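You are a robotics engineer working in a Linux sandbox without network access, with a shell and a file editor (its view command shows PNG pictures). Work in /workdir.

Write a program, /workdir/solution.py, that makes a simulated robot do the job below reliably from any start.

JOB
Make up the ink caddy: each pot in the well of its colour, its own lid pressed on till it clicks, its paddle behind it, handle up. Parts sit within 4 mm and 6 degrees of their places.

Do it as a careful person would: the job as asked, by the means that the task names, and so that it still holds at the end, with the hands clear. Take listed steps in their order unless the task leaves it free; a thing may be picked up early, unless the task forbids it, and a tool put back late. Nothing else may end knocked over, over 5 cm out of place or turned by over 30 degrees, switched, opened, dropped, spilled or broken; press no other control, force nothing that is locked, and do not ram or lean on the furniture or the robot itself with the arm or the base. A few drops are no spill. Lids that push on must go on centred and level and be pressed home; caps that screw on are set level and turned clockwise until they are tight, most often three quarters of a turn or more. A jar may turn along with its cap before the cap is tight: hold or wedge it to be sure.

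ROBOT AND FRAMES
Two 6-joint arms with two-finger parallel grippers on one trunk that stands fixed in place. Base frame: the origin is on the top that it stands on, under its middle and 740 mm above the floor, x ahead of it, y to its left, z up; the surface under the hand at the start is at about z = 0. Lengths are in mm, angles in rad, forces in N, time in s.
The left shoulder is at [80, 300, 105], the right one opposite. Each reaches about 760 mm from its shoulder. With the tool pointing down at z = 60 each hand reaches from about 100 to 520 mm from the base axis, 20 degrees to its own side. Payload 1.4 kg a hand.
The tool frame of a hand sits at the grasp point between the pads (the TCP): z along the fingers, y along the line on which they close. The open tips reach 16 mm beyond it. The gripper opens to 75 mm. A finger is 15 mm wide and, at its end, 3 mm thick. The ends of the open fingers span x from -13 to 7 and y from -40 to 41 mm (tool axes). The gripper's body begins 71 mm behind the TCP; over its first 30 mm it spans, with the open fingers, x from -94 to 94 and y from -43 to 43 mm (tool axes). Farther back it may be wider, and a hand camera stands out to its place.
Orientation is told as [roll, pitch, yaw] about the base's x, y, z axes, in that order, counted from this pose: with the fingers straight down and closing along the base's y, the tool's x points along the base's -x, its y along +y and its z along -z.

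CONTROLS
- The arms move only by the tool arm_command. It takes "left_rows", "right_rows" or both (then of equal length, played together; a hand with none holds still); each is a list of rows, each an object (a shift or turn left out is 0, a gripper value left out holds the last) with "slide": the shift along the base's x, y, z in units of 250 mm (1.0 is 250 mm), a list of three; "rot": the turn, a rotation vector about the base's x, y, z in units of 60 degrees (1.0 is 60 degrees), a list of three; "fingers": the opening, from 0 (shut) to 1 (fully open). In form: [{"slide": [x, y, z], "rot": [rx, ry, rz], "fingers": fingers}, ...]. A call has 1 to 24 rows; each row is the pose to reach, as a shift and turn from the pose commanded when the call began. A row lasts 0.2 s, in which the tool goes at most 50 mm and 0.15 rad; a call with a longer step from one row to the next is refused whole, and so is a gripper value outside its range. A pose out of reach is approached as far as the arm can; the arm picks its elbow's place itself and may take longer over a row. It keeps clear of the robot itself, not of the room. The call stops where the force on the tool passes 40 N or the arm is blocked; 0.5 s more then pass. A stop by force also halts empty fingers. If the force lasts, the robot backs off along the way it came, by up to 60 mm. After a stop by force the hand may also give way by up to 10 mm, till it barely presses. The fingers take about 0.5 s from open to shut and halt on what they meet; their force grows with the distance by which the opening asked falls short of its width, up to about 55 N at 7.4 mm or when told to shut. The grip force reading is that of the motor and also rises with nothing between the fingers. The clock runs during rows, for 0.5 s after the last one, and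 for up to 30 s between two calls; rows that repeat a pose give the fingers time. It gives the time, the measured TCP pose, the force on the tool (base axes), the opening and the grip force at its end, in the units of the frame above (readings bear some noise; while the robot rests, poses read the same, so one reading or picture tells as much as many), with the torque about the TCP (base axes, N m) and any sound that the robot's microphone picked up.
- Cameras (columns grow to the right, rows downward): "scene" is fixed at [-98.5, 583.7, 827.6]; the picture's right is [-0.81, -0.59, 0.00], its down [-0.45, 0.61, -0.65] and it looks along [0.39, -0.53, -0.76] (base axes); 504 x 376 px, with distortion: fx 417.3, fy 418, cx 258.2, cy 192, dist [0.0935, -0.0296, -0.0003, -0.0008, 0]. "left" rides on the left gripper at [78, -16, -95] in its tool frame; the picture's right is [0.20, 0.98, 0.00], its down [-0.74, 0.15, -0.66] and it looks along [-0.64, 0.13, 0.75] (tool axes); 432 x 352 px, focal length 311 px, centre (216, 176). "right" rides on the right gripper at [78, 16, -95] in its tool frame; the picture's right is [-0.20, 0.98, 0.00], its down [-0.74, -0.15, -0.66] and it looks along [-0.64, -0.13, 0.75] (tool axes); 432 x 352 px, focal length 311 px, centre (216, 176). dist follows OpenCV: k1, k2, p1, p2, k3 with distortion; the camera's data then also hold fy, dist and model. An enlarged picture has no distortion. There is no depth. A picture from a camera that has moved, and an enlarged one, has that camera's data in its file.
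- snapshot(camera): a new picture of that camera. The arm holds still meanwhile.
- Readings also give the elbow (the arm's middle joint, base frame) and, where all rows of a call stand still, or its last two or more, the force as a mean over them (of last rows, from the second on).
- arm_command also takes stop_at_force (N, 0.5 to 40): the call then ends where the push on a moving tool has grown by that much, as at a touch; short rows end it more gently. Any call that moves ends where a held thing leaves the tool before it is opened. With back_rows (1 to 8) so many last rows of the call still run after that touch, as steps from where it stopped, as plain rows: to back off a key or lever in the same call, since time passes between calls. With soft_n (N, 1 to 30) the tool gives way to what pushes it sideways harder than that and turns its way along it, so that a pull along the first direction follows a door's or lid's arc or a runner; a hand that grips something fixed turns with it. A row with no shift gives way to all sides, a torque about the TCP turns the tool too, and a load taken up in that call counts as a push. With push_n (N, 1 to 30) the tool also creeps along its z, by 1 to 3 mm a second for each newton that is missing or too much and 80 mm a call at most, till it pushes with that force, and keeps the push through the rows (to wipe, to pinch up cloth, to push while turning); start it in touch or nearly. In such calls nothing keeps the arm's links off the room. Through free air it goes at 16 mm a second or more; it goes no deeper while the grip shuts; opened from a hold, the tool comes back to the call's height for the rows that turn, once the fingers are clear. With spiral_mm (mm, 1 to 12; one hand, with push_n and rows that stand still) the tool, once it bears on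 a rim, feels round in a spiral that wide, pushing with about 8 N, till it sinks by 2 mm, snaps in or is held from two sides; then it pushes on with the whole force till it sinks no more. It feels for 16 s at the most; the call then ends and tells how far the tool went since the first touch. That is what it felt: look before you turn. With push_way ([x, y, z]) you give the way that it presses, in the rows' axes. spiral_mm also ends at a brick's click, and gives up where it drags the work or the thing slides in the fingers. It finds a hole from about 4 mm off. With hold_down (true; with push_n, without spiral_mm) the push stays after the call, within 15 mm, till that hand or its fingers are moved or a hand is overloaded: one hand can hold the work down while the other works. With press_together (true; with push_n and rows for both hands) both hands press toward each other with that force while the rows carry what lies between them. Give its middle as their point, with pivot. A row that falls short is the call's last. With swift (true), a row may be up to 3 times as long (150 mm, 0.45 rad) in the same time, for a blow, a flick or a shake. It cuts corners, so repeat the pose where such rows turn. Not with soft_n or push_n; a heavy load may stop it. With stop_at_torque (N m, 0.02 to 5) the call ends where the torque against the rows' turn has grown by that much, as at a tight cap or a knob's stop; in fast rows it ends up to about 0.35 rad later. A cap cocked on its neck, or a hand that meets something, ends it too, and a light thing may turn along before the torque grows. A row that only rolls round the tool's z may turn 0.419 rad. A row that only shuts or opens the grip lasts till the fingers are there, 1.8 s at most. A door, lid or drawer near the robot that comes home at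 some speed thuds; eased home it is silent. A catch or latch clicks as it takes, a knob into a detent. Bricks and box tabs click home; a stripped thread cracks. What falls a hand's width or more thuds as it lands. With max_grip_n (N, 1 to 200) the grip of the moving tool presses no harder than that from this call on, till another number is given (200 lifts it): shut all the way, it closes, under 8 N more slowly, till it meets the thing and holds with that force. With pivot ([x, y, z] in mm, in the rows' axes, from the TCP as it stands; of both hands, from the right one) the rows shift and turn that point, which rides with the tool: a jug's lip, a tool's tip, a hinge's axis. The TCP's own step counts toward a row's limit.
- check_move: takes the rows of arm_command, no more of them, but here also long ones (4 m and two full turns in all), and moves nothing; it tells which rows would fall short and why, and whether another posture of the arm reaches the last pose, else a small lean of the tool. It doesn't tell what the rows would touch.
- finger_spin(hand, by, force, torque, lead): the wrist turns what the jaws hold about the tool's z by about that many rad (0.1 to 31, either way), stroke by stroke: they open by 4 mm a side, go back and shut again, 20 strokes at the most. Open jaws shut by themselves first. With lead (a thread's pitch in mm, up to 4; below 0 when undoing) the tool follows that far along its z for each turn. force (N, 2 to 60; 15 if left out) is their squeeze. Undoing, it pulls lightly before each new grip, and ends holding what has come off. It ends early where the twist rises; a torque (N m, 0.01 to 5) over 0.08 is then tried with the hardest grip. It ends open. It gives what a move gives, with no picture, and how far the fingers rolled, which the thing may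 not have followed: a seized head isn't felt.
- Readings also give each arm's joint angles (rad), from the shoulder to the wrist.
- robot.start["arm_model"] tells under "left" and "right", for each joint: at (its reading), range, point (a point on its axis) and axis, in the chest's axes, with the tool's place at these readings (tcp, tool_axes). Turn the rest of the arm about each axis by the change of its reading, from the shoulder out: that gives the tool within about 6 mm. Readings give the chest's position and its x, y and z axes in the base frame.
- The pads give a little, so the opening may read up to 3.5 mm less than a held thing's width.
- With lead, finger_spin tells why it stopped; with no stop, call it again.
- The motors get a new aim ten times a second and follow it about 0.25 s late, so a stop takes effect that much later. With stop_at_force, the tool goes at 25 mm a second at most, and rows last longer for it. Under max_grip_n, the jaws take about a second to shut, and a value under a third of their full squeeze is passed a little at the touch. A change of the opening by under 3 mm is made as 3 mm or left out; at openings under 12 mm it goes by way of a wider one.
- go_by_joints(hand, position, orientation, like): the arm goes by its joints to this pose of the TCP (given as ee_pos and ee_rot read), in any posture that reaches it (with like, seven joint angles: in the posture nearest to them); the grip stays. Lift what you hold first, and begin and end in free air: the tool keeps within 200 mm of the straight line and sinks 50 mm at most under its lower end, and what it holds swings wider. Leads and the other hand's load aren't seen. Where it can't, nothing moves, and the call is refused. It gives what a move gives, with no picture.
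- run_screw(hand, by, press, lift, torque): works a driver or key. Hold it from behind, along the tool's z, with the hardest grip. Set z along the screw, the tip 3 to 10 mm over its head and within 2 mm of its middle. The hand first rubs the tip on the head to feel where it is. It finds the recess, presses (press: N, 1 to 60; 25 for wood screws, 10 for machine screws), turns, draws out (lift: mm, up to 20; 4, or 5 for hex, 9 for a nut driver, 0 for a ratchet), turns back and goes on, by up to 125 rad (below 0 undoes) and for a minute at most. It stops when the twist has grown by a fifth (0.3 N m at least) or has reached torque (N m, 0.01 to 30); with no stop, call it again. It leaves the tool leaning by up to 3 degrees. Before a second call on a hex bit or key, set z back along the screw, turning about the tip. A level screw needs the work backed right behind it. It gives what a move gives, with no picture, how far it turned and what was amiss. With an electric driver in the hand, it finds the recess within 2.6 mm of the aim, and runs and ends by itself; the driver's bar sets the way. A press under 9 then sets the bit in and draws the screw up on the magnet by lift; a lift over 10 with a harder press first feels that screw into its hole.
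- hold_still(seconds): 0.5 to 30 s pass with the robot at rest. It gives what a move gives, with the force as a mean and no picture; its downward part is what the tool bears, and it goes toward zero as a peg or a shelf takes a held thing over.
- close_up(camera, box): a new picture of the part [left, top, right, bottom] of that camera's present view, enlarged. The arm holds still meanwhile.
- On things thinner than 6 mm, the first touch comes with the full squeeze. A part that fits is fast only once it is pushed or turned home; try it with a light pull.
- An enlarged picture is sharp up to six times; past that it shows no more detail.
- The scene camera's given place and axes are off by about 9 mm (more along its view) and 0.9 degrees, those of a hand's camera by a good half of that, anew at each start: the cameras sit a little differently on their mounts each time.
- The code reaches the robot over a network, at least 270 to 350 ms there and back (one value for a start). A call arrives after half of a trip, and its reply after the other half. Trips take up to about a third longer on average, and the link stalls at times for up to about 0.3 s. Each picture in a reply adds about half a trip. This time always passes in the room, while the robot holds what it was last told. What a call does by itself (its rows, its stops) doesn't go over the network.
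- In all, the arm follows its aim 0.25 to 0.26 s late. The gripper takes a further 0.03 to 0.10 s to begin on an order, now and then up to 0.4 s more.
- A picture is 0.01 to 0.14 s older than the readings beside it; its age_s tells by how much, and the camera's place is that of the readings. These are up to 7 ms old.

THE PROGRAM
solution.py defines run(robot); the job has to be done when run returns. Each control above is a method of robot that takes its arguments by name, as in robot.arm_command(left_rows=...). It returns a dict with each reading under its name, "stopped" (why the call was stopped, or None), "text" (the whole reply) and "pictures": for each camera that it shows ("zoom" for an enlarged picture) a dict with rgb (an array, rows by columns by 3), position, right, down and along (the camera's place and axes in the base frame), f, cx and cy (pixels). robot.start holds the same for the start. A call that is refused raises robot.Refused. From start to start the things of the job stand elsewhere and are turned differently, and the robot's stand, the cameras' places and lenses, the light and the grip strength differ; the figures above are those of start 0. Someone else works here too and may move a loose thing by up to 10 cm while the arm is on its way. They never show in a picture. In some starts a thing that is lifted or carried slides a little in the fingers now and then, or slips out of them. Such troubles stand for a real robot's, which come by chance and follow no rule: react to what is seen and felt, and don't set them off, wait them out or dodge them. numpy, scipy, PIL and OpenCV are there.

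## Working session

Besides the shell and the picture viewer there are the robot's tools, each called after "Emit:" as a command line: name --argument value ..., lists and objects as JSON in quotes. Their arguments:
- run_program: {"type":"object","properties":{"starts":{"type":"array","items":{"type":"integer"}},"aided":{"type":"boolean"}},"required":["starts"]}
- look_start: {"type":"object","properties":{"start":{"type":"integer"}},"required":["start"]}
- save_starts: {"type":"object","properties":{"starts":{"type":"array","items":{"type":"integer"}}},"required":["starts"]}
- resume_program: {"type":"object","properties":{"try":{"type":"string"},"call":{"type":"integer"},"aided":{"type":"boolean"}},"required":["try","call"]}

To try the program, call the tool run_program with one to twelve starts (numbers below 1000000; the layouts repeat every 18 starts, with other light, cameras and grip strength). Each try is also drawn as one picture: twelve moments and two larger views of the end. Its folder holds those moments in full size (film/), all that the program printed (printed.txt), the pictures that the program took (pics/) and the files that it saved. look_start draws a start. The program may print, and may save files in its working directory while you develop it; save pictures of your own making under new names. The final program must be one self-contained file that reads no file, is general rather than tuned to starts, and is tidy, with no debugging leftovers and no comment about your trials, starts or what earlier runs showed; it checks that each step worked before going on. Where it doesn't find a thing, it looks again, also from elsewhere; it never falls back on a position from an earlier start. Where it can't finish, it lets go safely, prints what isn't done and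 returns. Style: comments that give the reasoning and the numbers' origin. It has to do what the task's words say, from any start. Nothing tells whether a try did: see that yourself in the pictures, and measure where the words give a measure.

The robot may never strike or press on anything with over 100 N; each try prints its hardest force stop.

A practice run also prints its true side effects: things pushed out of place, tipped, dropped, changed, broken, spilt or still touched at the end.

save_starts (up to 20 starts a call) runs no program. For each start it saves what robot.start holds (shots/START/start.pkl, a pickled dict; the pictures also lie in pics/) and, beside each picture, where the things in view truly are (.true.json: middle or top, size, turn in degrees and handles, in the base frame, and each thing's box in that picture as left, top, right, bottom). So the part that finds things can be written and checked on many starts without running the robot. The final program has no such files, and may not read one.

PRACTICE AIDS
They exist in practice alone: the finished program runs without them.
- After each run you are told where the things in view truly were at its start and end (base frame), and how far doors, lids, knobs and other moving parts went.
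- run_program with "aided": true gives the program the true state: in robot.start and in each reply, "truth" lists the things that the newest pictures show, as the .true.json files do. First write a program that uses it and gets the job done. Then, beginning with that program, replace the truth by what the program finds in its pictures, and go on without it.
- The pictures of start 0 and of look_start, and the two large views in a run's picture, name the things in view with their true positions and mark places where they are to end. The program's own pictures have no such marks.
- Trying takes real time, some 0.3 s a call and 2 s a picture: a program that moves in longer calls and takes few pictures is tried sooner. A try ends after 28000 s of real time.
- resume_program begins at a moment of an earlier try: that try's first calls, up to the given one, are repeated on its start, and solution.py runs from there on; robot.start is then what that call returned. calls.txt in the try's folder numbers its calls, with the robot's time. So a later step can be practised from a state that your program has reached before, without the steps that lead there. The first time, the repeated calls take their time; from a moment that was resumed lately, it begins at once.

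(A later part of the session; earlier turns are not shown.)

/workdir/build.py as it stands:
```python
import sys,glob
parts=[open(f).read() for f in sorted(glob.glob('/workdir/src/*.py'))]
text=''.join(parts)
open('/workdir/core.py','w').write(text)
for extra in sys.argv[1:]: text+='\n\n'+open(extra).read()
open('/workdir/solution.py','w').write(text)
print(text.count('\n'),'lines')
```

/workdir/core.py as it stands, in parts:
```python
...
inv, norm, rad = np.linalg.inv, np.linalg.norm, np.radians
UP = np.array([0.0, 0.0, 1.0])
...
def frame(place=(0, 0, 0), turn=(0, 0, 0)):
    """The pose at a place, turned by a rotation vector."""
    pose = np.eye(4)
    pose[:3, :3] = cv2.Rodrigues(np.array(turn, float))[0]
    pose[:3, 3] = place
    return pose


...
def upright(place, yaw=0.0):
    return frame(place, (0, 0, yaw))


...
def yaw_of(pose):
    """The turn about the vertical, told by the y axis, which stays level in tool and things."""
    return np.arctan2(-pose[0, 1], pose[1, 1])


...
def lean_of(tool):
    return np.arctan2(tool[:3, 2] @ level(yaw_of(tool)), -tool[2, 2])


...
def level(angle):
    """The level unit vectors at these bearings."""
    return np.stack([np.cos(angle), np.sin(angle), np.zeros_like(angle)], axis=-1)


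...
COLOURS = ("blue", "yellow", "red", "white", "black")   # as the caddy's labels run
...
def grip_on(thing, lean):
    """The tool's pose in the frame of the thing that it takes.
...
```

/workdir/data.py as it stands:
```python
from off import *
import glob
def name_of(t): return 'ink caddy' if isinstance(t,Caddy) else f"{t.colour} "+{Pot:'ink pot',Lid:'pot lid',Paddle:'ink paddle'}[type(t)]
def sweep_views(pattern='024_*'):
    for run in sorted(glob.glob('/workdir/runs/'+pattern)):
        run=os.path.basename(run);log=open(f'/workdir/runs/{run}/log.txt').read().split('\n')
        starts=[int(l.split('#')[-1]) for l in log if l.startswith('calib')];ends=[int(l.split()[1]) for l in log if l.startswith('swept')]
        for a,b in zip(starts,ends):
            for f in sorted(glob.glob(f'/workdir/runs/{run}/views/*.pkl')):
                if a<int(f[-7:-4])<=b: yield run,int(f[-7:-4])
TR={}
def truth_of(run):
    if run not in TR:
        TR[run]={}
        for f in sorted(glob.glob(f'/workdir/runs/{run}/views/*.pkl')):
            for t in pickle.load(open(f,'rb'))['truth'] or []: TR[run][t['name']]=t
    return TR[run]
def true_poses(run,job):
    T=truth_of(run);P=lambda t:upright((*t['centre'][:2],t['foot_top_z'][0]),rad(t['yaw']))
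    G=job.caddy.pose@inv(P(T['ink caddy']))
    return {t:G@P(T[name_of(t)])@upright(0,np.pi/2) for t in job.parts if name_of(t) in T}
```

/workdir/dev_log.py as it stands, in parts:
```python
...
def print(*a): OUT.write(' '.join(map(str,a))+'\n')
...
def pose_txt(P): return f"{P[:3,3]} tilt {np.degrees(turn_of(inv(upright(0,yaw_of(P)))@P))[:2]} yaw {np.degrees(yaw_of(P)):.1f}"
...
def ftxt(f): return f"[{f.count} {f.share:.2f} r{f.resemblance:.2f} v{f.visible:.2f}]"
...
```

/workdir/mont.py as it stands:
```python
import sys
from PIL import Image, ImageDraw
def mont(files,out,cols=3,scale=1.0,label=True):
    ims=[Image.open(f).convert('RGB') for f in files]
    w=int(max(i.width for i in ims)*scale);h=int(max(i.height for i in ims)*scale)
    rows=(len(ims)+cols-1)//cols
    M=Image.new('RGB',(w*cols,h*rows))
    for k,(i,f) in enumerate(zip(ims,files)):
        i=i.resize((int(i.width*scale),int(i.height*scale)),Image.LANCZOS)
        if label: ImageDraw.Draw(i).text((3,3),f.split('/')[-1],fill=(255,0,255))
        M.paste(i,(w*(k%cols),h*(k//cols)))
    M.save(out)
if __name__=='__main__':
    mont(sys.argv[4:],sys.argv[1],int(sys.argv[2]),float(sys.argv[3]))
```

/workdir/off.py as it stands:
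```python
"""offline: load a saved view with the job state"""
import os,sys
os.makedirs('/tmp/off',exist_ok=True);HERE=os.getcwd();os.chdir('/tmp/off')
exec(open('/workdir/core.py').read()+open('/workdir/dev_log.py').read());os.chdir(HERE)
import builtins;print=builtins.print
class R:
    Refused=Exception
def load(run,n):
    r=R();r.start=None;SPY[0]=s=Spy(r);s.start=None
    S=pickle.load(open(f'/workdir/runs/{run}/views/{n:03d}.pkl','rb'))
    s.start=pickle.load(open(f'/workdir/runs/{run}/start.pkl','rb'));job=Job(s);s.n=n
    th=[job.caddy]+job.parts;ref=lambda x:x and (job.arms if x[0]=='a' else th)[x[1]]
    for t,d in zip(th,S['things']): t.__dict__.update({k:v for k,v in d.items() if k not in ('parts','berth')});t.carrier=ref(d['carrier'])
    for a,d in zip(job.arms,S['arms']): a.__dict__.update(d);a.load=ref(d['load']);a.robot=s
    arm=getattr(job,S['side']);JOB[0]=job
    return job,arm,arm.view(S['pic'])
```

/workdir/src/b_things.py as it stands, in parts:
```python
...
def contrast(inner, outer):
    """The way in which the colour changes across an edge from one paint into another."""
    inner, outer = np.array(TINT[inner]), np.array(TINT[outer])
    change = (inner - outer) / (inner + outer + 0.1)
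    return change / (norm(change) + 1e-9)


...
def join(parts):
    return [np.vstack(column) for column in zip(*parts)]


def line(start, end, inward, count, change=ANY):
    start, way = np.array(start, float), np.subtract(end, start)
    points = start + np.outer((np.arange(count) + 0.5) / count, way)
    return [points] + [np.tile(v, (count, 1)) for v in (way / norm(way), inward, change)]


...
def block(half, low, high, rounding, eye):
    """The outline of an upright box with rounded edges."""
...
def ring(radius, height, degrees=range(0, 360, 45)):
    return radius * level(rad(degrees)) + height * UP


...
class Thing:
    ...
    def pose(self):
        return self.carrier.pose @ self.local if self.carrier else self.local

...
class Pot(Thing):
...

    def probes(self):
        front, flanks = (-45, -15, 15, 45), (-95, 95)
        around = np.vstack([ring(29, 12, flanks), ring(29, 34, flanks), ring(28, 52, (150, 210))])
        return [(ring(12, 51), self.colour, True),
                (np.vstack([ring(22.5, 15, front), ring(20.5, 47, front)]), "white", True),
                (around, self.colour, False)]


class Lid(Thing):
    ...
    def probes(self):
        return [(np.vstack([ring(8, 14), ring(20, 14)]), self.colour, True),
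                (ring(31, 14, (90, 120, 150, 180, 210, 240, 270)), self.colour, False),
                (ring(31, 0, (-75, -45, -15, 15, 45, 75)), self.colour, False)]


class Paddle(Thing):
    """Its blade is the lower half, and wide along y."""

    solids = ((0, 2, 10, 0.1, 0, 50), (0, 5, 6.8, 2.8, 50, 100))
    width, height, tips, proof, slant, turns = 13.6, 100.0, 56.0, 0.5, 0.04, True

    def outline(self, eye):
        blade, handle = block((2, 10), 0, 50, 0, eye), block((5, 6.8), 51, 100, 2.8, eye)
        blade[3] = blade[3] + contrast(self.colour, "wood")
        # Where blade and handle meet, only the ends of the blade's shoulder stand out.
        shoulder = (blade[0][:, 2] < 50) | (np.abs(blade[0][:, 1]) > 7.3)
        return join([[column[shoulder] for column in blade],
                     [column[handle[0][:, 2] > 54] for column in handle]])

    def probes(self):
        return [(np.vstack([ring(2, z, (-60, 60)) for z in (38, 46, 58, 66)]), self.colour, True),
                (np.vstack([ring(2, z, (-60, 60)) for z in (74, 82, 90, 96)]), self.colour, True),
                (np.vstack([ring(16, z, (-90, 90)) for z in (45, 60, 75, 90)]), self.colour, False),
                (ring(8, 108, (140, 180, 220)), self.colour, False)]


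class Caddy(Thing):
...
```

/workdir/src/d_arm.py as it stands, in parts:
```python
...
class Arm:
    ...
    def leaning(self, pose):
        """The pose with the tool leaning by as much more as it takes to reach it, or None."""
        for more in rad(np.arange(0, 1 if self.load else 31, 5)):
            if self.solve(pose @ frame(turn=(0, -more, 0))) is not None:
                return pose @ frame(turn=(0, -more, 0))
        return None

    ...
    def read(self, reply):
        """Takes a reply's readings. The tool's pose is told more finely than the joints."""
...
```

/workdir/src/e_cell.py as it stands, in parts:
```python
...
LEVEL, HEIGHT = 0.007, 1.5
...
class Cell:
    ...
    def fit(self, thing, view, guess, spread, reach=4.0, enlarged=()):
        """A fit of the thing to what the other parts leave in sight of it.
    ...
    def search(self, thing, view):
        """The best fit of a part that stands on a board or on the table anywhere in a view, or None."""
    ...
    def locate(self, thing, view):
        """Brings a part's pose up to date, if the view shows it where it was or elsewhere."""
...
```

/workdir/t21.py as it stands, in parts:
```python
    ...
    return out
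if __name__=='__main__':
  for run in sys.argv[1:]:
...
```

View /workdir/pics/m.png

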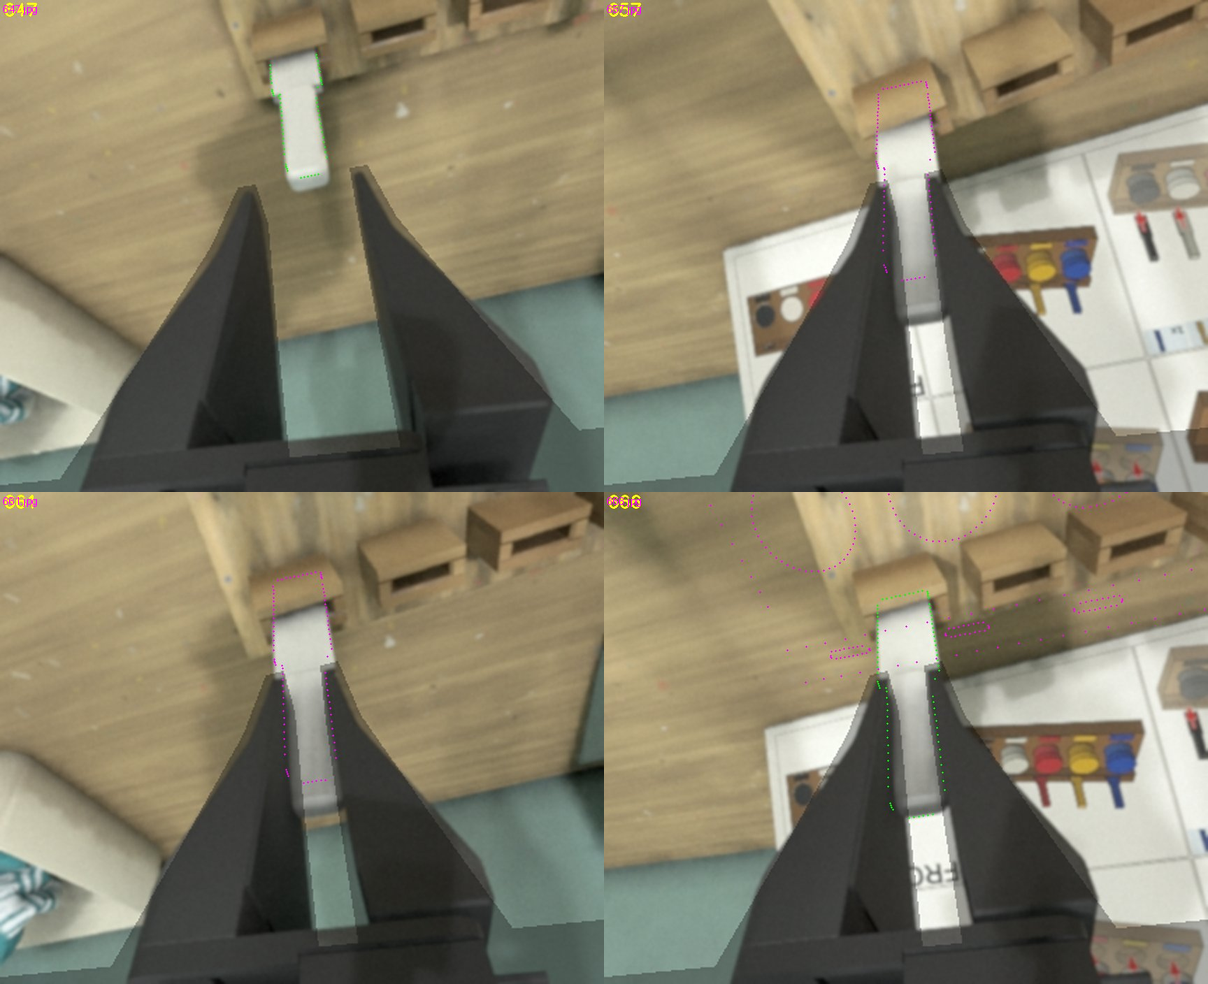

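```bash
cd /workdir && cat > t23.py <<'E'
from data import *
import re
def T(run,n):
    S=pickle.load(open(f'runs/{run}/views/{n:03d}.pkl','rb'));return {t['name']:t for t in S['truth'] or []}
def picks(run,kind):
    L=open(f'runs/{run}/log.txt').read().split('\n');ns=sorted(int(os.path.basename(f)[:-4]) for f in glob.glob(f'runs/{run}/views/*.pkl'))
    for i,l in enumerate(L):
        if l.startswith('=='): cur=l.split()
        m=re.match(r'  grip #(\d+) 0.0',l)
        if m and cur[2]==kind:
            n=int(m[1]);yield cur,max(k for k in ns if k<n),min(k for k in ns if k>n),L[i+1:i+12]
if __name__=='__main__':
  for run in sorted(glob.glob('runs/'+sys.argv[1])):
    run=run[5:]
    for cur,a,b,L in picks(run,'paddle'):
        name=cur[1]+' ink paddle';t0=T(run,a).get(name);t1=T(run,b+1).get(name) or T(run,b).get(name)
        job,arm,v=load(run,a);th=job.paddles[COLOURS.index(cur[1])]
        if th.floor>10: continue
        job.locate(th,v);nom=inv(grip_on(th,rad(float(cur[5]))))[:3,3]
        ld=[l for l in L if l.startswith('  load')]
        m=re.search(r'\[(.*?)\] in hand \[(.*?)\]',ld[-1]) if ld else None
        print(run[9:],cur[1],cur[5],a,'tilt0',t0 and t0['tilt'],'est',pose_txt(th.pose).split('tilt')[1],ftxt(job.lastfit),'| tilt1',t1 and t1['tilt'],m and m[1][:8],m and np.array(m[2].split(),float)-nom)
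E
python3 t23.py '028_*' | cut -c1-170
```

```text
1 blue 18 366 tilt0 2 est  [-1.9 -2. ] yaw -1.0 [52 0.93 r1.00 v1.00] | tilt1 2 90 0.90  [-3.5 -0.7  4. ]
1 yellow 18 421 tilt0 3 est  [-1.   1.6] yaw 1.1 [56 1.00 r1.00 v1.00] | tilt1 4 94 0.87  [ 3.2 -0.5  2.3]
1 red 10 453 tilt0 3 est  [-1.9  0.7] yaw 0.7 [46 0.82 r1.00 v1.00] | tilt1 4 58 0.64  [-8.9 -0.8  5.6]
1 white 10 482 tilt0 2 est  [-2.2 -0.2] yaw -1.4 [50 0.89 r1.00 v1.00] | tilt1 2 78 0.82  [-3.3 -1.   0.8]
1 black 10 512 tilt0 3 est  [-0.9 -1.3] yaw -5.3 [36 0.64 r0.53 v1.00] | tilt1 4 89 0.90  [-5.3 -0.6  8.6]
11 blue 18 454 tilt0 2 est  [-0.6 -1. ] yaw -1.6 [45 0.75 r1.00 v1.00] | tilt1 2 90 0.94  [-3.9  0.1  1.5]
11 yellow 18 512 tilt0 4 est  [-1.2 -1.7] yaw -3.4 [48 0.80 r1.00 v1.00] | tilt1 4 82 0.83  [-0.7  0.1  3.3]
11 red 18 571 tilt0 2 est  [0.  0.3] yaw -0.1 [39 0.70 r0.91 v1.00] | tilt1 2 75 0.68  [ 1.6 -0.3  2. ]
11 white 26 650 tilt0 2 est  [-0.6  0.1] yaw 2.5 [42 0.75 r0.96 v1.00] | tilt1 2 90 0.81  [ 0.1 -0.1  6.1]
11 black 18 700 tilt0 2 est  [-0.7 -2.2] yaw -4.0 [53 0.88 r0.99 v1.00] | tilt1 2 91 0.87  [-5.2 -0.2  5.2]
13 blue 26 499 tilt0 2 est  [-0.7 -0.5] yaw -4.8 [49 0.88 r1.00 v1.00] | tilt1 1 92 0.86  [-1.5 -0.3  4. ]
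13 yellow 26 561 tilt0 4 est  [-0.  -0.7] yaw -2.8 [47 0.84 r1.00 v1.00] | tilt1 4 86 0.84  [-7.5  0.2  5.9]
13 red 26 630 tilt0 2 est  [-0.3 -0.3] yaw -1.6 [33 0.59 r0.99 v1.00] | tilt1 2 94 0.87  [ 2.  -0.5  1.7]
13 white 14 656 tilt0 2 est  [-1.1 -1.3] yaw 1.3 [51 0.91 r1.00 v1.00] | tilt1 2 88 0.93  [-2.7  0.1  0.2]
13 black 10 714 tilt0 2 est  [-0.8 -1.5] yaw -3.4 [37 0.62 r0.35 v1.00] | tilt1 2 86 0.93  [-3.7 -0.7  0.7]
3 blue 22 515 tilt0 2 est  [-0.9  0.1] yaw -8.2 [42 0.75 r1.00 v1.00] | tilt1 2 87 0.89  [-1.6 -0.3  4.3]
3 yellow 22 575 tilt0 2 est  [-0.8 -1.2] yaw -8.1 [47 0.84 r1.00 v1.00] | tilt1 2 73 0.77  [-3.4  0.1  0.4]
3 red 22 701 tilt0 1 est  [-1.6 -0.2] yaw -8.1 [34 0.61 r1.00 v1.00] | tilt1 1 87 0.91  [-0.8 -0.2  0.4]
3 white 14 736 tilt0 2 est  [-0.7  1.1] yaw -5.6 [49 0.88 r1.00 v1.00] | tilt1 3 86 0.86  [ 1.7 -0.   1. ]
3 black 10 772 tilt0 4 est  [-0.8  0.7] yaw -8.4 [46 0.77 r0.72 v1.00] | tilt1 3 90 0.85  [ 3.1 -0.5  3.5]
4 black 10 500 tilt0 2 est  [-0.4  0.2] yaw -1.6 [43 0.72 r0.31 v1.00] | tilt1 2 90 0.85  [ 1.4 -0.1  2.5]
4 white 22 557 tilt0 2 est  [-1.1 -2. ] yaw -3.6 [53 0.95 r1.00 v1.00] | tilt1 3 95 0.97  [-5.8  0.   3.5]
4 red 10 588 tilt0 3 est  [-1.5 -0.9] yaw -5.5 [50 0.83 r1.00 v1.00] | tilt1 2 63 0.69  [-6.1 -0.2  3.4]
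4 yellow 10 616 tilt0 2 est  [-0.6 -2.2] yaw -1.9 [52 0.93 r0.85 v1.00] | tilt1 2 84 0.90  [-6.1 -0.   2.7]
4 blue 10 646 tilt0 2 est  [-1.1 -0.2] yaw -2.0 [47 0.84 r1.00 v1.00] | tilt1 2 81 0.85  [-6.  -0.2  6.1]
7 blue 26 495 tilt0 4 est  [-1.7  1.1] yaw -2.9 [40 0.67 r1.00 v1.00] | tilt1 5 85 0.81  [ 0.8 -0.6  3.6]
7 yellow 26 551 tilt0 4 est  [-1.1  0.8] yaw 0.5 [45 0.80 r1.00 v1.00] | tilt1 4 68 0.63  [-0.4 -0.5  2.6]
7 red 18 585 tilt0 4 est  [-2.2 -0.3] yaw -5.7 [28 0.47 r1.00 v1.00] | tilt1 4 62 0.62  [-7.4 -0.5 10.6]
7 red 18 621 tilt0 4 est  [-1.3  0.3] yaw -6.8 [38 0.63 r1.00 v1.00] | tilt1 4 71 0.65  [ 1.3 -0.7  5.8]
7 white 10 647 tilt0 4 est  [-1.6  0.1] yaw -5.8 [52 0.87 r1.00 v1.00] | tilt1 5 53 0.58  [-5.2 -1.1 -0.3]
```

```bash
cd /workdir && sed -n '/== blue lid #283/,/== blue lid #329/p' runs/028_start3/log.txt | grep -v "^  \(load\|caddy\|miss\|settle\)" | cut -c1-150;  sed -n '/== yellow lid #326/,/== yellow lid #346/p' runs/028_start7/log.txt | cut -c1-150; sed -n '/== white lid #415/,/insert/p' runs/028_start7/log.txt | cut -c1-150; python3 mont.py pics/m.png 3 0.6 runs/028_start3/ov/{311,314,320}.jpg runs/028_start7/ov/{328,330,436}.jpg
```

```text
== blue lid #283 right 10 RELAY [190.   0.   0.]
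  grip #294 0.0 -> 48.5 57.5 at [ 301.9 -382.4   27.7]
  insert #306 True [ 0.3 -1.   1.5] aim [-0.5  0.6 -4.2] F [-1.4  1.1  4.8]
  grip #308 60.0 -> 60.3 0.1 at [192.   -1.1  23.7]
hunt # 311 missing [] ['blue lid [192.3   0.8   0.4] 0']
== blue lid #311 left 10 direct [359.9 141.2  53.4]
  locate #318 blue lid False [7 0.16 r0.18 v0.80] 
the blue lid isn't seen where it was
hunt # 320 missing [] ['blue lid [137.8   3.2   6.9] 9']
== blue lid #320 left 10 direct [359.9 141.2  53.4]
  locate #322 black lid False [17 0.52 r0.33 v0.61] 
  locate #324 red lid False [5 0.13 r0.21 v0.70] 
  locate #324 black lid False [7 0.14 r0.20 v0.94] 
  held #327 [ 0.4 -5.7  3.3] F [ 0.6  1.4 -1.7] lean 11.0 yaw -75.0
the left hand was held up on its way to [138.   2.  25.]
hunt # 329 missing [] ['blue lid [138.2   2.3   6.6] 9']
== blue lid #329 left 10 direct [359.9 141.2  53.4]
== yellow lid #326 right 10 direct [372.5  36.5  53.4]
  locate #330 black paddle False [14 0.67 r0.20 v0.38] 
  locate #330 yellow lid False [20 0.45 r0.14 v0.81] 
the yellow lid isn't seen where it was
  locate #333 red lid False [5 0.16 r0.27 v0.57] 
hunt # 333 missing [] ['yellow lid [ 317.2 -303.     8.1] 9']
== yellow lid #333 right 10 direct [372.5  36.5  53.4]
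  settle #340 [-0.1  1.2  1.4]
  held #343 [12.  -2.7  4.4] F [-9.3  1.1 17.4] lean 12.0 yaw -63.0
the right hand was held up on its way to [ 318. -301.   27.]
  locate #346 white lid False [5 0.13 r0.18 v0.70] 
hunt # 346 missing [] ['yellow lid [ 327.8 -302.5    0.2] 0']
== yellow lid #346 right 10 direct [372.5  36.5  53.4]
== white lid #415 right 10 direct [363.8 -93.1  55.7]
  grip #423 0.0 -> 48.8 57.7 at [ 323.  -378.7   27.9]
  load #428 [29 0.78 r0.29 v0.69] in hand [ 3.3 -0.  18.7] [ 338.2 -133.2   81.1] tilt [ 0.1 -0.5] yaw 55.1
  caddy True [233 0.63 r1.00 v0.38] [380.6 -28.7  -1.5] tilt [-0.  -0.1] yaw -94.6
  miss [-22.4 -42.   27.5] [0 0.00 r0.16 v0.00]
  settle #434 [-0.9 -0.4 -2.1]
  load #435 [31 0.84 r0.40 v0.69] in hand [ 3.2 -0.  18.9] [359.9 -91.4  72.4] tilt [0.2 0.1] yaw 55.1
  caddy True [222 0.64 r1.00 v0.36] [382.4 -29.8  -0.8] tilt [-0.1  0. ] yaw -94.9
  miss [-2.1  0.9 18.2] [3 0.38 r0.22 v0.09]
  settle #436 [0.1 0.3 0.5]
  load #437 [34 0.92 r0.38 v0.69] in hand [ 3.2 -0.1 18.8] [362.1 -92.1  75.7] tilt [-0.1 -0.2] yaw 55.3
  caddy True [229 0.67 r1.00 v0.35] [382.3 -29.9  -0.9] tilt [-0.1 -0. ] yaw -94.9
  miss [ 0.2  0.3 21.6] [4 0.40 r0.38 v0.11]
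the white lid has met the rim of its place
  insert #438 False [ 0.1  0.6 11.8] aim [  0.1  -0.6 -17.4] F [ 2.   1.9 13.8]Traceback (most recent call last):
  File "/workdir/mont.py", line 14, in <module>
    mont(sys.argv[4:],sys.argv[1],int(sys.argv[2]),float(sys.argv[3]))
    ~~~~^^^^^^^^^^^^^^^^^^^^^^^^^^^^^^^^^^^^^^^^^^^^^^^^^^^^^^^^^^^^^^
  File "/workdir/mont.py", line 4, in mont
    ims=[Image.open(f).convert('RGB') for f in files]
         ~~~~~~~~~~^^^
    fp = builtins.open(filename, "rb")
FileNotFoundError: [Errno 2] No such file or directory: 'runs/028_start3/ov/314.jpg'
```

```bash
cd /workdir && ls runs/028_start3/ov | grep -E '^3[12]' | tr '\n' ' '; python3 mont.py pics/m.png 3 0.6 runs/028_start3/ov/{318,320,324}.jpg runs/028_start7/ov/{330,346,437}.jpg; python3 - <<'E'
from t23 import *
for run,ns,name in (('028_start3',(311,318,320,324),'blue pot lid'),('028_start7',(330,333,346),'yellow pot lid'),('028_start7',(437,),'white pot lid'),('028_start7',(437,),'white ink pot')):
    for n in ns: print(run,n,T(run,n).get(name))
E
```

```text
311.jpg 316.jpg 318.jpg 320.jpg 322.jpg 324.jpg 329.jpg 028_start3 311 {'name': 'blue pot lid', 'centre': [191.0, -7.0, 7.0], 'size': [50.0, 50.0, 14.0], 'yaw': 42.0, 'tilt': 0, 'foot_top_z': [0.0, 14.0]}
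028_start3 318 {'name': 'blue pot lid', 'centre': [138.0, -2.0, 7.0], 'size': [50.0, 50.0, 14.0], 'yaw': 42.0, 'tilt': 0, 'foot_top_z': [0.0, 14.0]}
028_start3 320 {'name': 'blue pot lid', 'centre': [138.0, -2.0, 7.0], 'size': [50.0, 50.0, 14.0], 'yaw': 42.0, 'tilt': 0, 'foot_top_z': [0.0, 14.0]}
028_start3 324 {'name': 'blue pot lid', 'centre': [138.0, -2.0, 7.0], 'size': [50.0, 50.0, 14.0], 'yaw': 42.0, 'tilt': 0, 'foot_top_z': [0.0, 14.0]}
028_start7 330 {'name': 'yellow pot lid', 'centre': [305.0, -310.0, 16.0], 'size': [50.0, 50.0, 14.0], 'yaw': -91.0, 'tilt': 0, 'foot_top_z': [9.0, 23.0]}
028_start7 333 {'name': 'yellow pot lid', 'centre': [305.0, -310.0, 16.0], 'size': [50.0, 50.0, 14.0], 'yaw': -91.0, 'tilt': 0, 'foot_top_z': [9.0, 23.0]}
028_start7 346 {'name': 'yellow pot lid', 'centre': [316.0, -309.0, 16.0], 'size': [50.0, 50.0, 14.0], 'yaw': -90.0, 'tilt': 0, 'foot_top_z': [9.0, 23.0]}
028_start7 437 {'name': 'white pot lid', 'centre': [346.0, -98.0, 82.0], 'size': [50.0, 50.0, 14.0], 'yaw': 44.0, 'tilt': 1, 'foot_top_z': [74.0, 89.0]}
028_start7 437 {'name': 'white ink pot', 'centre': [345.0, -100.0, 40.0], 'size': [45.0, 45.0, 52.0], 'yaw': 171.0, 'tilt': 0, 'foot_top_z': [14.0, 66.0]}
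```

View /workdir/pics/m.png

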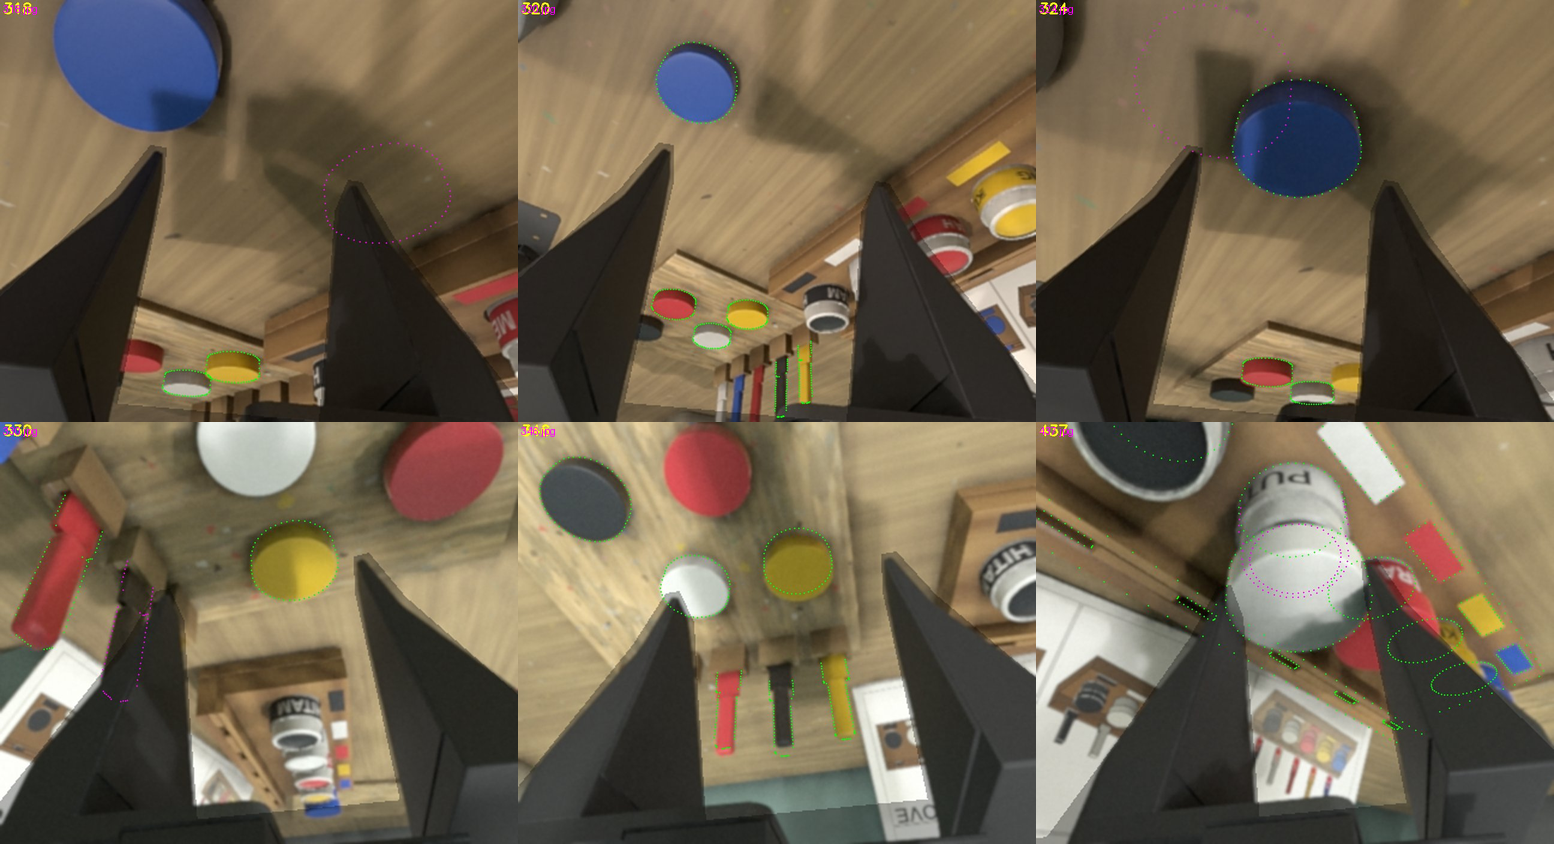

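```bash
cd /workdir && python3 - <<'E'
def sub(path, old, new, count=1):
    s=open(path).read(); assert s.count(old)>=1,(path,old); open(path,'w').write(s.replace(old,new,count))
def cut(path,a,b,new):
    s=open(path).read();i=s.index(a);j=s.index(b,i);open(path,'w').write(s[:i]+new+s[j:])
B='src/b_things.py'
cut(B,'class Paddle(Thing):','    def probes(self):\n        return [(np.vstack([ring(2','''class Paddle(Thing):
    """Its blade is the lower half, and wide along y. The handle's bulk allows for its leaning."""

    solids = ((0, 2, 10, 0.1, 0, 50), (0, 9, 6.8, 2.8, 50, 100))
    width, height, tips, proof, slant, turns = 13.6, 100.0, 56.0, 0.5, 0.04, True

    def outline(self, eye):
        paint = contrast(self.colour, "wood")
        blade, handle = block((2, 10), 0, 50, 0, eye), block((5, 6.8), 51, 100, 2.8, eye)
        blade[3] = blade[3] + paint
        # Where blade and handle meet, only the ends of the blade's shoulder stand out.
        _, y, z = blade[0].T
        bare = np.where(z < 50, (z > self.sunk + 3) | (self.sunk < 0), np.abs(y) > 7.3)
        parts = [[column[bare] for column in blade], [column[handle[0][:, 2] > 54] for column in handle]]
        if self.sunk > 0:
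            # The near lip of its holder or slot cuts across the blade.
            lip = np.array([3 * np.sign(eye[0]), 0, self.sunk + 0.1])
            parts.append(line(lip - (0, 8, 0), lip + (0, 8, 0), UP, 8, paint))
        return join(parts)

''')
E
python3 build.py; cat > t24.py <<'E'
from t23 import *
def pitch(P): return np.degrees(np.arctan2(P[:3,2]@level(yaw_of(P)),P[2,2]))
def best(job,th,v,sunk,z=()):
    th.sunk=sunk;fs=[]
    for p,dx in itertools.product((0,.06,-.06),(0,5,-5)):
        g=upright((*th.pose[:2,3],th.floor),yaw_of(th.pose))@frame((dx,0,0),(0,p,0))
        fs.append(job.fit(th,v,g,(10,10,HEIGHT,.03,.05,.005),4))
    return fs
if __name__=='__main__':
  for run in sorted(glob.glob('runs/'+sys.argv[1])):
    run=run[5:]
    for cur,a,b,L in picks(run,'paddle'):
        name=cur[1]+' ink paddle';t0=T(run,a).get(name)
        job,arm,v=load(run,a);th=job.paddles[COLOURS.index(cur[1])]
        if th.floor>10: continue
        out=''
        for n in (a-2,a):
            job,arm,v=load(run,n);th=job.paddles[COLOURS.index(cur[1])]
            fs=best(job,th,v,29.);f=max(fs,key=lambda f:f.count);out+=f' | {fs[0].count} {max(x.count for x in fs[::3])} {f.count} {f.share:.2f} p {pitch(f.pose):.1f} z {f.pose[2,3]:.1f}'
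        ns=sorted(int(os.path.basename(f)[:-4]) for f in glob.glob(f'runs/{run}/views/*.pkl'));k=[n for n in ns if n>b+1][2]
        j2,a2,_=load(run,k);ph=np.degrees(lean_of(inv(a2.load.local)))-float(cur[5]) if a2.load else np.nan
        print(run[9:],cur[1],cur[5],a,'tilt',t0['tilt'],f'hand {ph:.1f}',out)
E
python3 t24.py '028_*'
```

```text
1463 lines
1 blue 18 366 tilt 2 hand -1.5  | 46 51 52 0.81 p -1.5 z 7.6 | 55 59 59 0.92 p -2.2 z 9.6
1 yellow 18 421 tilt 3 hand 2.6  | 49 49 58 0.91 p -2.9 z 7.7 | 60 60 61 0.95 p 2.8 z 8.3
1 red 10 453 tilt 3 hand -2.8  | 53 53 53 0.83 p -2.8 z 7.9 | 44 49 49 0.72 p -4.9 z 8.6
1 white 10 482 tilt 2 hand nan  | 58 58 60 0.94 p 2.7 z 9.9 | 56 62 62 0.97 p 2.5 z 10.5
1 black 10 512 tilt 3 hand -1.0  | 44 46 48 0.75 p 4.3 z 7.7 | 45 46 46 0.72 p 5.0 z 8.0
11 blue 18 454 tilt 2 hand 0.4  | 60 60 62 0.91 p -2.0 z 7.1 | 60 60 60 0.88 p -2.2 z 7.3
11 yellow 18 512 tilt 4 hand 2.2  | 60 63 63 0.93 p 1.0 z 8.2 | 48 58 58 0.85 p 2.4 z 8.2
11 red 18 571 tilt 2 hand -1.8  | 48 57 58 0.85 p -2.7 z 8.2 | 39 51 55 0.81 p -2.3 z 8.4
11 white 26 650 tilt 2 hand -3.0  | 48 53 53 0.78 p -7.2 z 8.4 | 42 57 57 0.98 p -2.9 z 7.0
11 black 18 700 tilt 2 hand -5.0  | 58 64 64 0.94 p -2.3 z 7.4 | 58 58 61 0.85 p -1.7 z 6.2
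13 blue 26 499 tilt 2 hand -0.2  | 57 59 59 0.92 p -1.5 z 7.2 | 40 40 47 0.84 p -0.9 z 6.9
13 yellow 26 561 tilt 4 hand -5.4  | 42 55 55 0.86 p -5.3 z 8.8 | 44 44 55 0.86 p -5.3 z 8.9
13 red 26 630 tilt 2 hand nan  | 57 57 57 0.89 p -1.5 z 6.8 | 38 40 41 0.73 p 2.6 z 7.7
13 white 14 656 tilt 2 hand nan  | 57 59 60 0.94 p -1.8 z 9.5 | 61 61 63 0.98 p -1.9 z 10.3
13 black 10 714 tilt 2 hand -1.1  | 47 49 49 0.77 p -1.9 z 7.3 | 50 50 53 0.83 p 3.8 z 7.3
3 blue 22 515 tilt 2 hand nan  | 43 43 45 0.70 p 3.6 z 7.5 | 49 51 51 0.80 p -2.3 z 7.9
3 yellow 22 575 tilt 2 hand 0.2  | 15 15 17 0.27 p -0.7 z 9.0 | 45 58 58 0.91 p 0.5 z 8.7
3 red 22 701 tilt 1 hand 2.4  | 40 42 42 0.66 p 6.0 z 9.3 | 43 43 45 0.70 p -5.7 z 8.4
3 white 14 736 tilt 2 hand nan  | 61 63 63 0.98 p 1.9 z 9.3 | 58 58 60 0.94 p 1.7 z 9.4
3 black 10 772 tilt 4 hand 3.3  | 38 45 46 0.72 p -0.4 z 7.9 | 40 44 45 0.70 p 6.1 z 8.1
4 black 10 500 tilt 2 hand -1.7  | 46 46 49 0.77 p 5.2 z 8.2 | 47 48 51 0.80 p -2.1 z 8.3
4 white 22 557 tilt 2 hand -3.3  | 60 62 62 0.97 p -2.0 z 8.5 | 61 62 63 0.98 p -2.5 z 9.5
4 red 10 588 tilt 3 hand -1.1  | 51 51 51 0.75 p -2.9 z 8.3 | 58 59 59 0.87 p -3.4 z 10.0
4 yellow 10 616 tilt 2 hand -3.3  | 61 61 64 1.00 p -3.0 z 8.8 | 60 60 62 0.97 p -3.0 z 9.6
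4 blue 10 646 tilt 2 hand -2.5  | 53 58 58 0.91 p -2.4 z 9.3 | 55 55 56 0.88 p -2.3 z 9.5
7 blue 26 495 tilt 4 hand 5.6  | 42 43 45 0.70 p 2.8 z 8.6 | 26 41 41 0.65 p 4.3 z 7.7
7 yellow 26 551 tilt 4 hand -0.1  | 41 44 48 0.75 p 0.1 z 8.2 | 49 53 53 0.79 p -4.0 z 8.3
7 red 18 585 tilt 4 hand 0.4  | 35 37 43 0.67 p 3.4 z 9.2 | 38 44 44 0.69 p 4.4 z 9.1
7 red 18 621 tilt 4 hand nan  | 33 33 41 0.60 p -0.3 z 8.2 | 38 38 42 0.62 p 4.6 z 9.1
7 white 10 647 tilt 4 hand -0.0  | 53 55 57 0.89 p 2.7 z 10.1 | 50 56 59 0.92 p 3.0 z 10.7
```

```bash
cd /workdir && cat > t25.py <<'E'
from t23 import *
for kind,nm in (('pot',' ink pot'),('lid',' pot lid')):
  rows=[]
  for run in sorted(glob.glob('runs/'+sys.argv[1])):
    run=run[5:]
    for cur,a,b,L in picks(run,kind):
        t0=T(run,a).get(cur[1]+nm);r=[]
        if not t0: continue
        ns=sorted(int(os.path.basename(f)[:-4]) for f in glob.glob(f'runs/{run}/views/*.pkl'))
        for n in (ns[ns.index(a)-1],a):
            job,arm,v=load(run,n);th=(job.pots if kind=='pot' else job.lids)[COLOURS.index(cur[1])]
            f=job.fit(th,v,th.pose,(15,15,8,LEVEL,LEVEL,1e-4));r+=[f.pose[2,3]-t0['foot_top_z'][0],f.share]
        rows.append(r+[t0['foot_top_z'][0]])
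        if abs(r[0])>4 or abs(r[2])>3.5 or r[3]<.6: print(run,cur[1:6],a,np.round(rows[-1],2).tolist())
  rows=np.array(rows)
  for fl in (0,9): q=rows[rows[:,4]==fl];print(kind,fl,len(q),'far',q[:,0].mean().round(1),q[:,0].std().round(1),'close',q[:,2].mean().round(1),q[:,2].std().round(1))
E
python3 t25.py '028_*'
```

```text
028_start13 ['black', 'pot', '#85', 'right', '10'] 90 [5.27, 0.3, 2.78, 0.76, 0.0]
028_start13 ['white', 'pot', '#113', 'left', '14'] 118 [-4.0, 0.57, -3.3, 0.67, 9.0]
028_start7 ['white', 'pot', '#138', 'right', '10'] 144 [5.09, 0.56, 3.07, 0.63, 0.0]
pot 0 8 far 1.5 2.2 close 1.5 1.1
pot 9 33 far -0.5 1.5 close -0.4 1.3
028_start11 ['white', 'lid', '#358', 'right', '10'] 364 [4.56, 0.41, -2.05, 0.93, 9.0]
028_start3 ['blue', 'lid', '#329', 'left', '10'] 333 [3.84, 0.91, 4.65, 0.85, 0.0]
028_start7 ['yellow', 'lid', '#346', 'right', '10'] 350 [-4.02, 0.65, -2.38, 0.74, 9.0]
lid 0 9 far 2.6 0.6 close 3.0 0.6
lid 9 28 far -0.7 1.8 close -0.7 1.1
```

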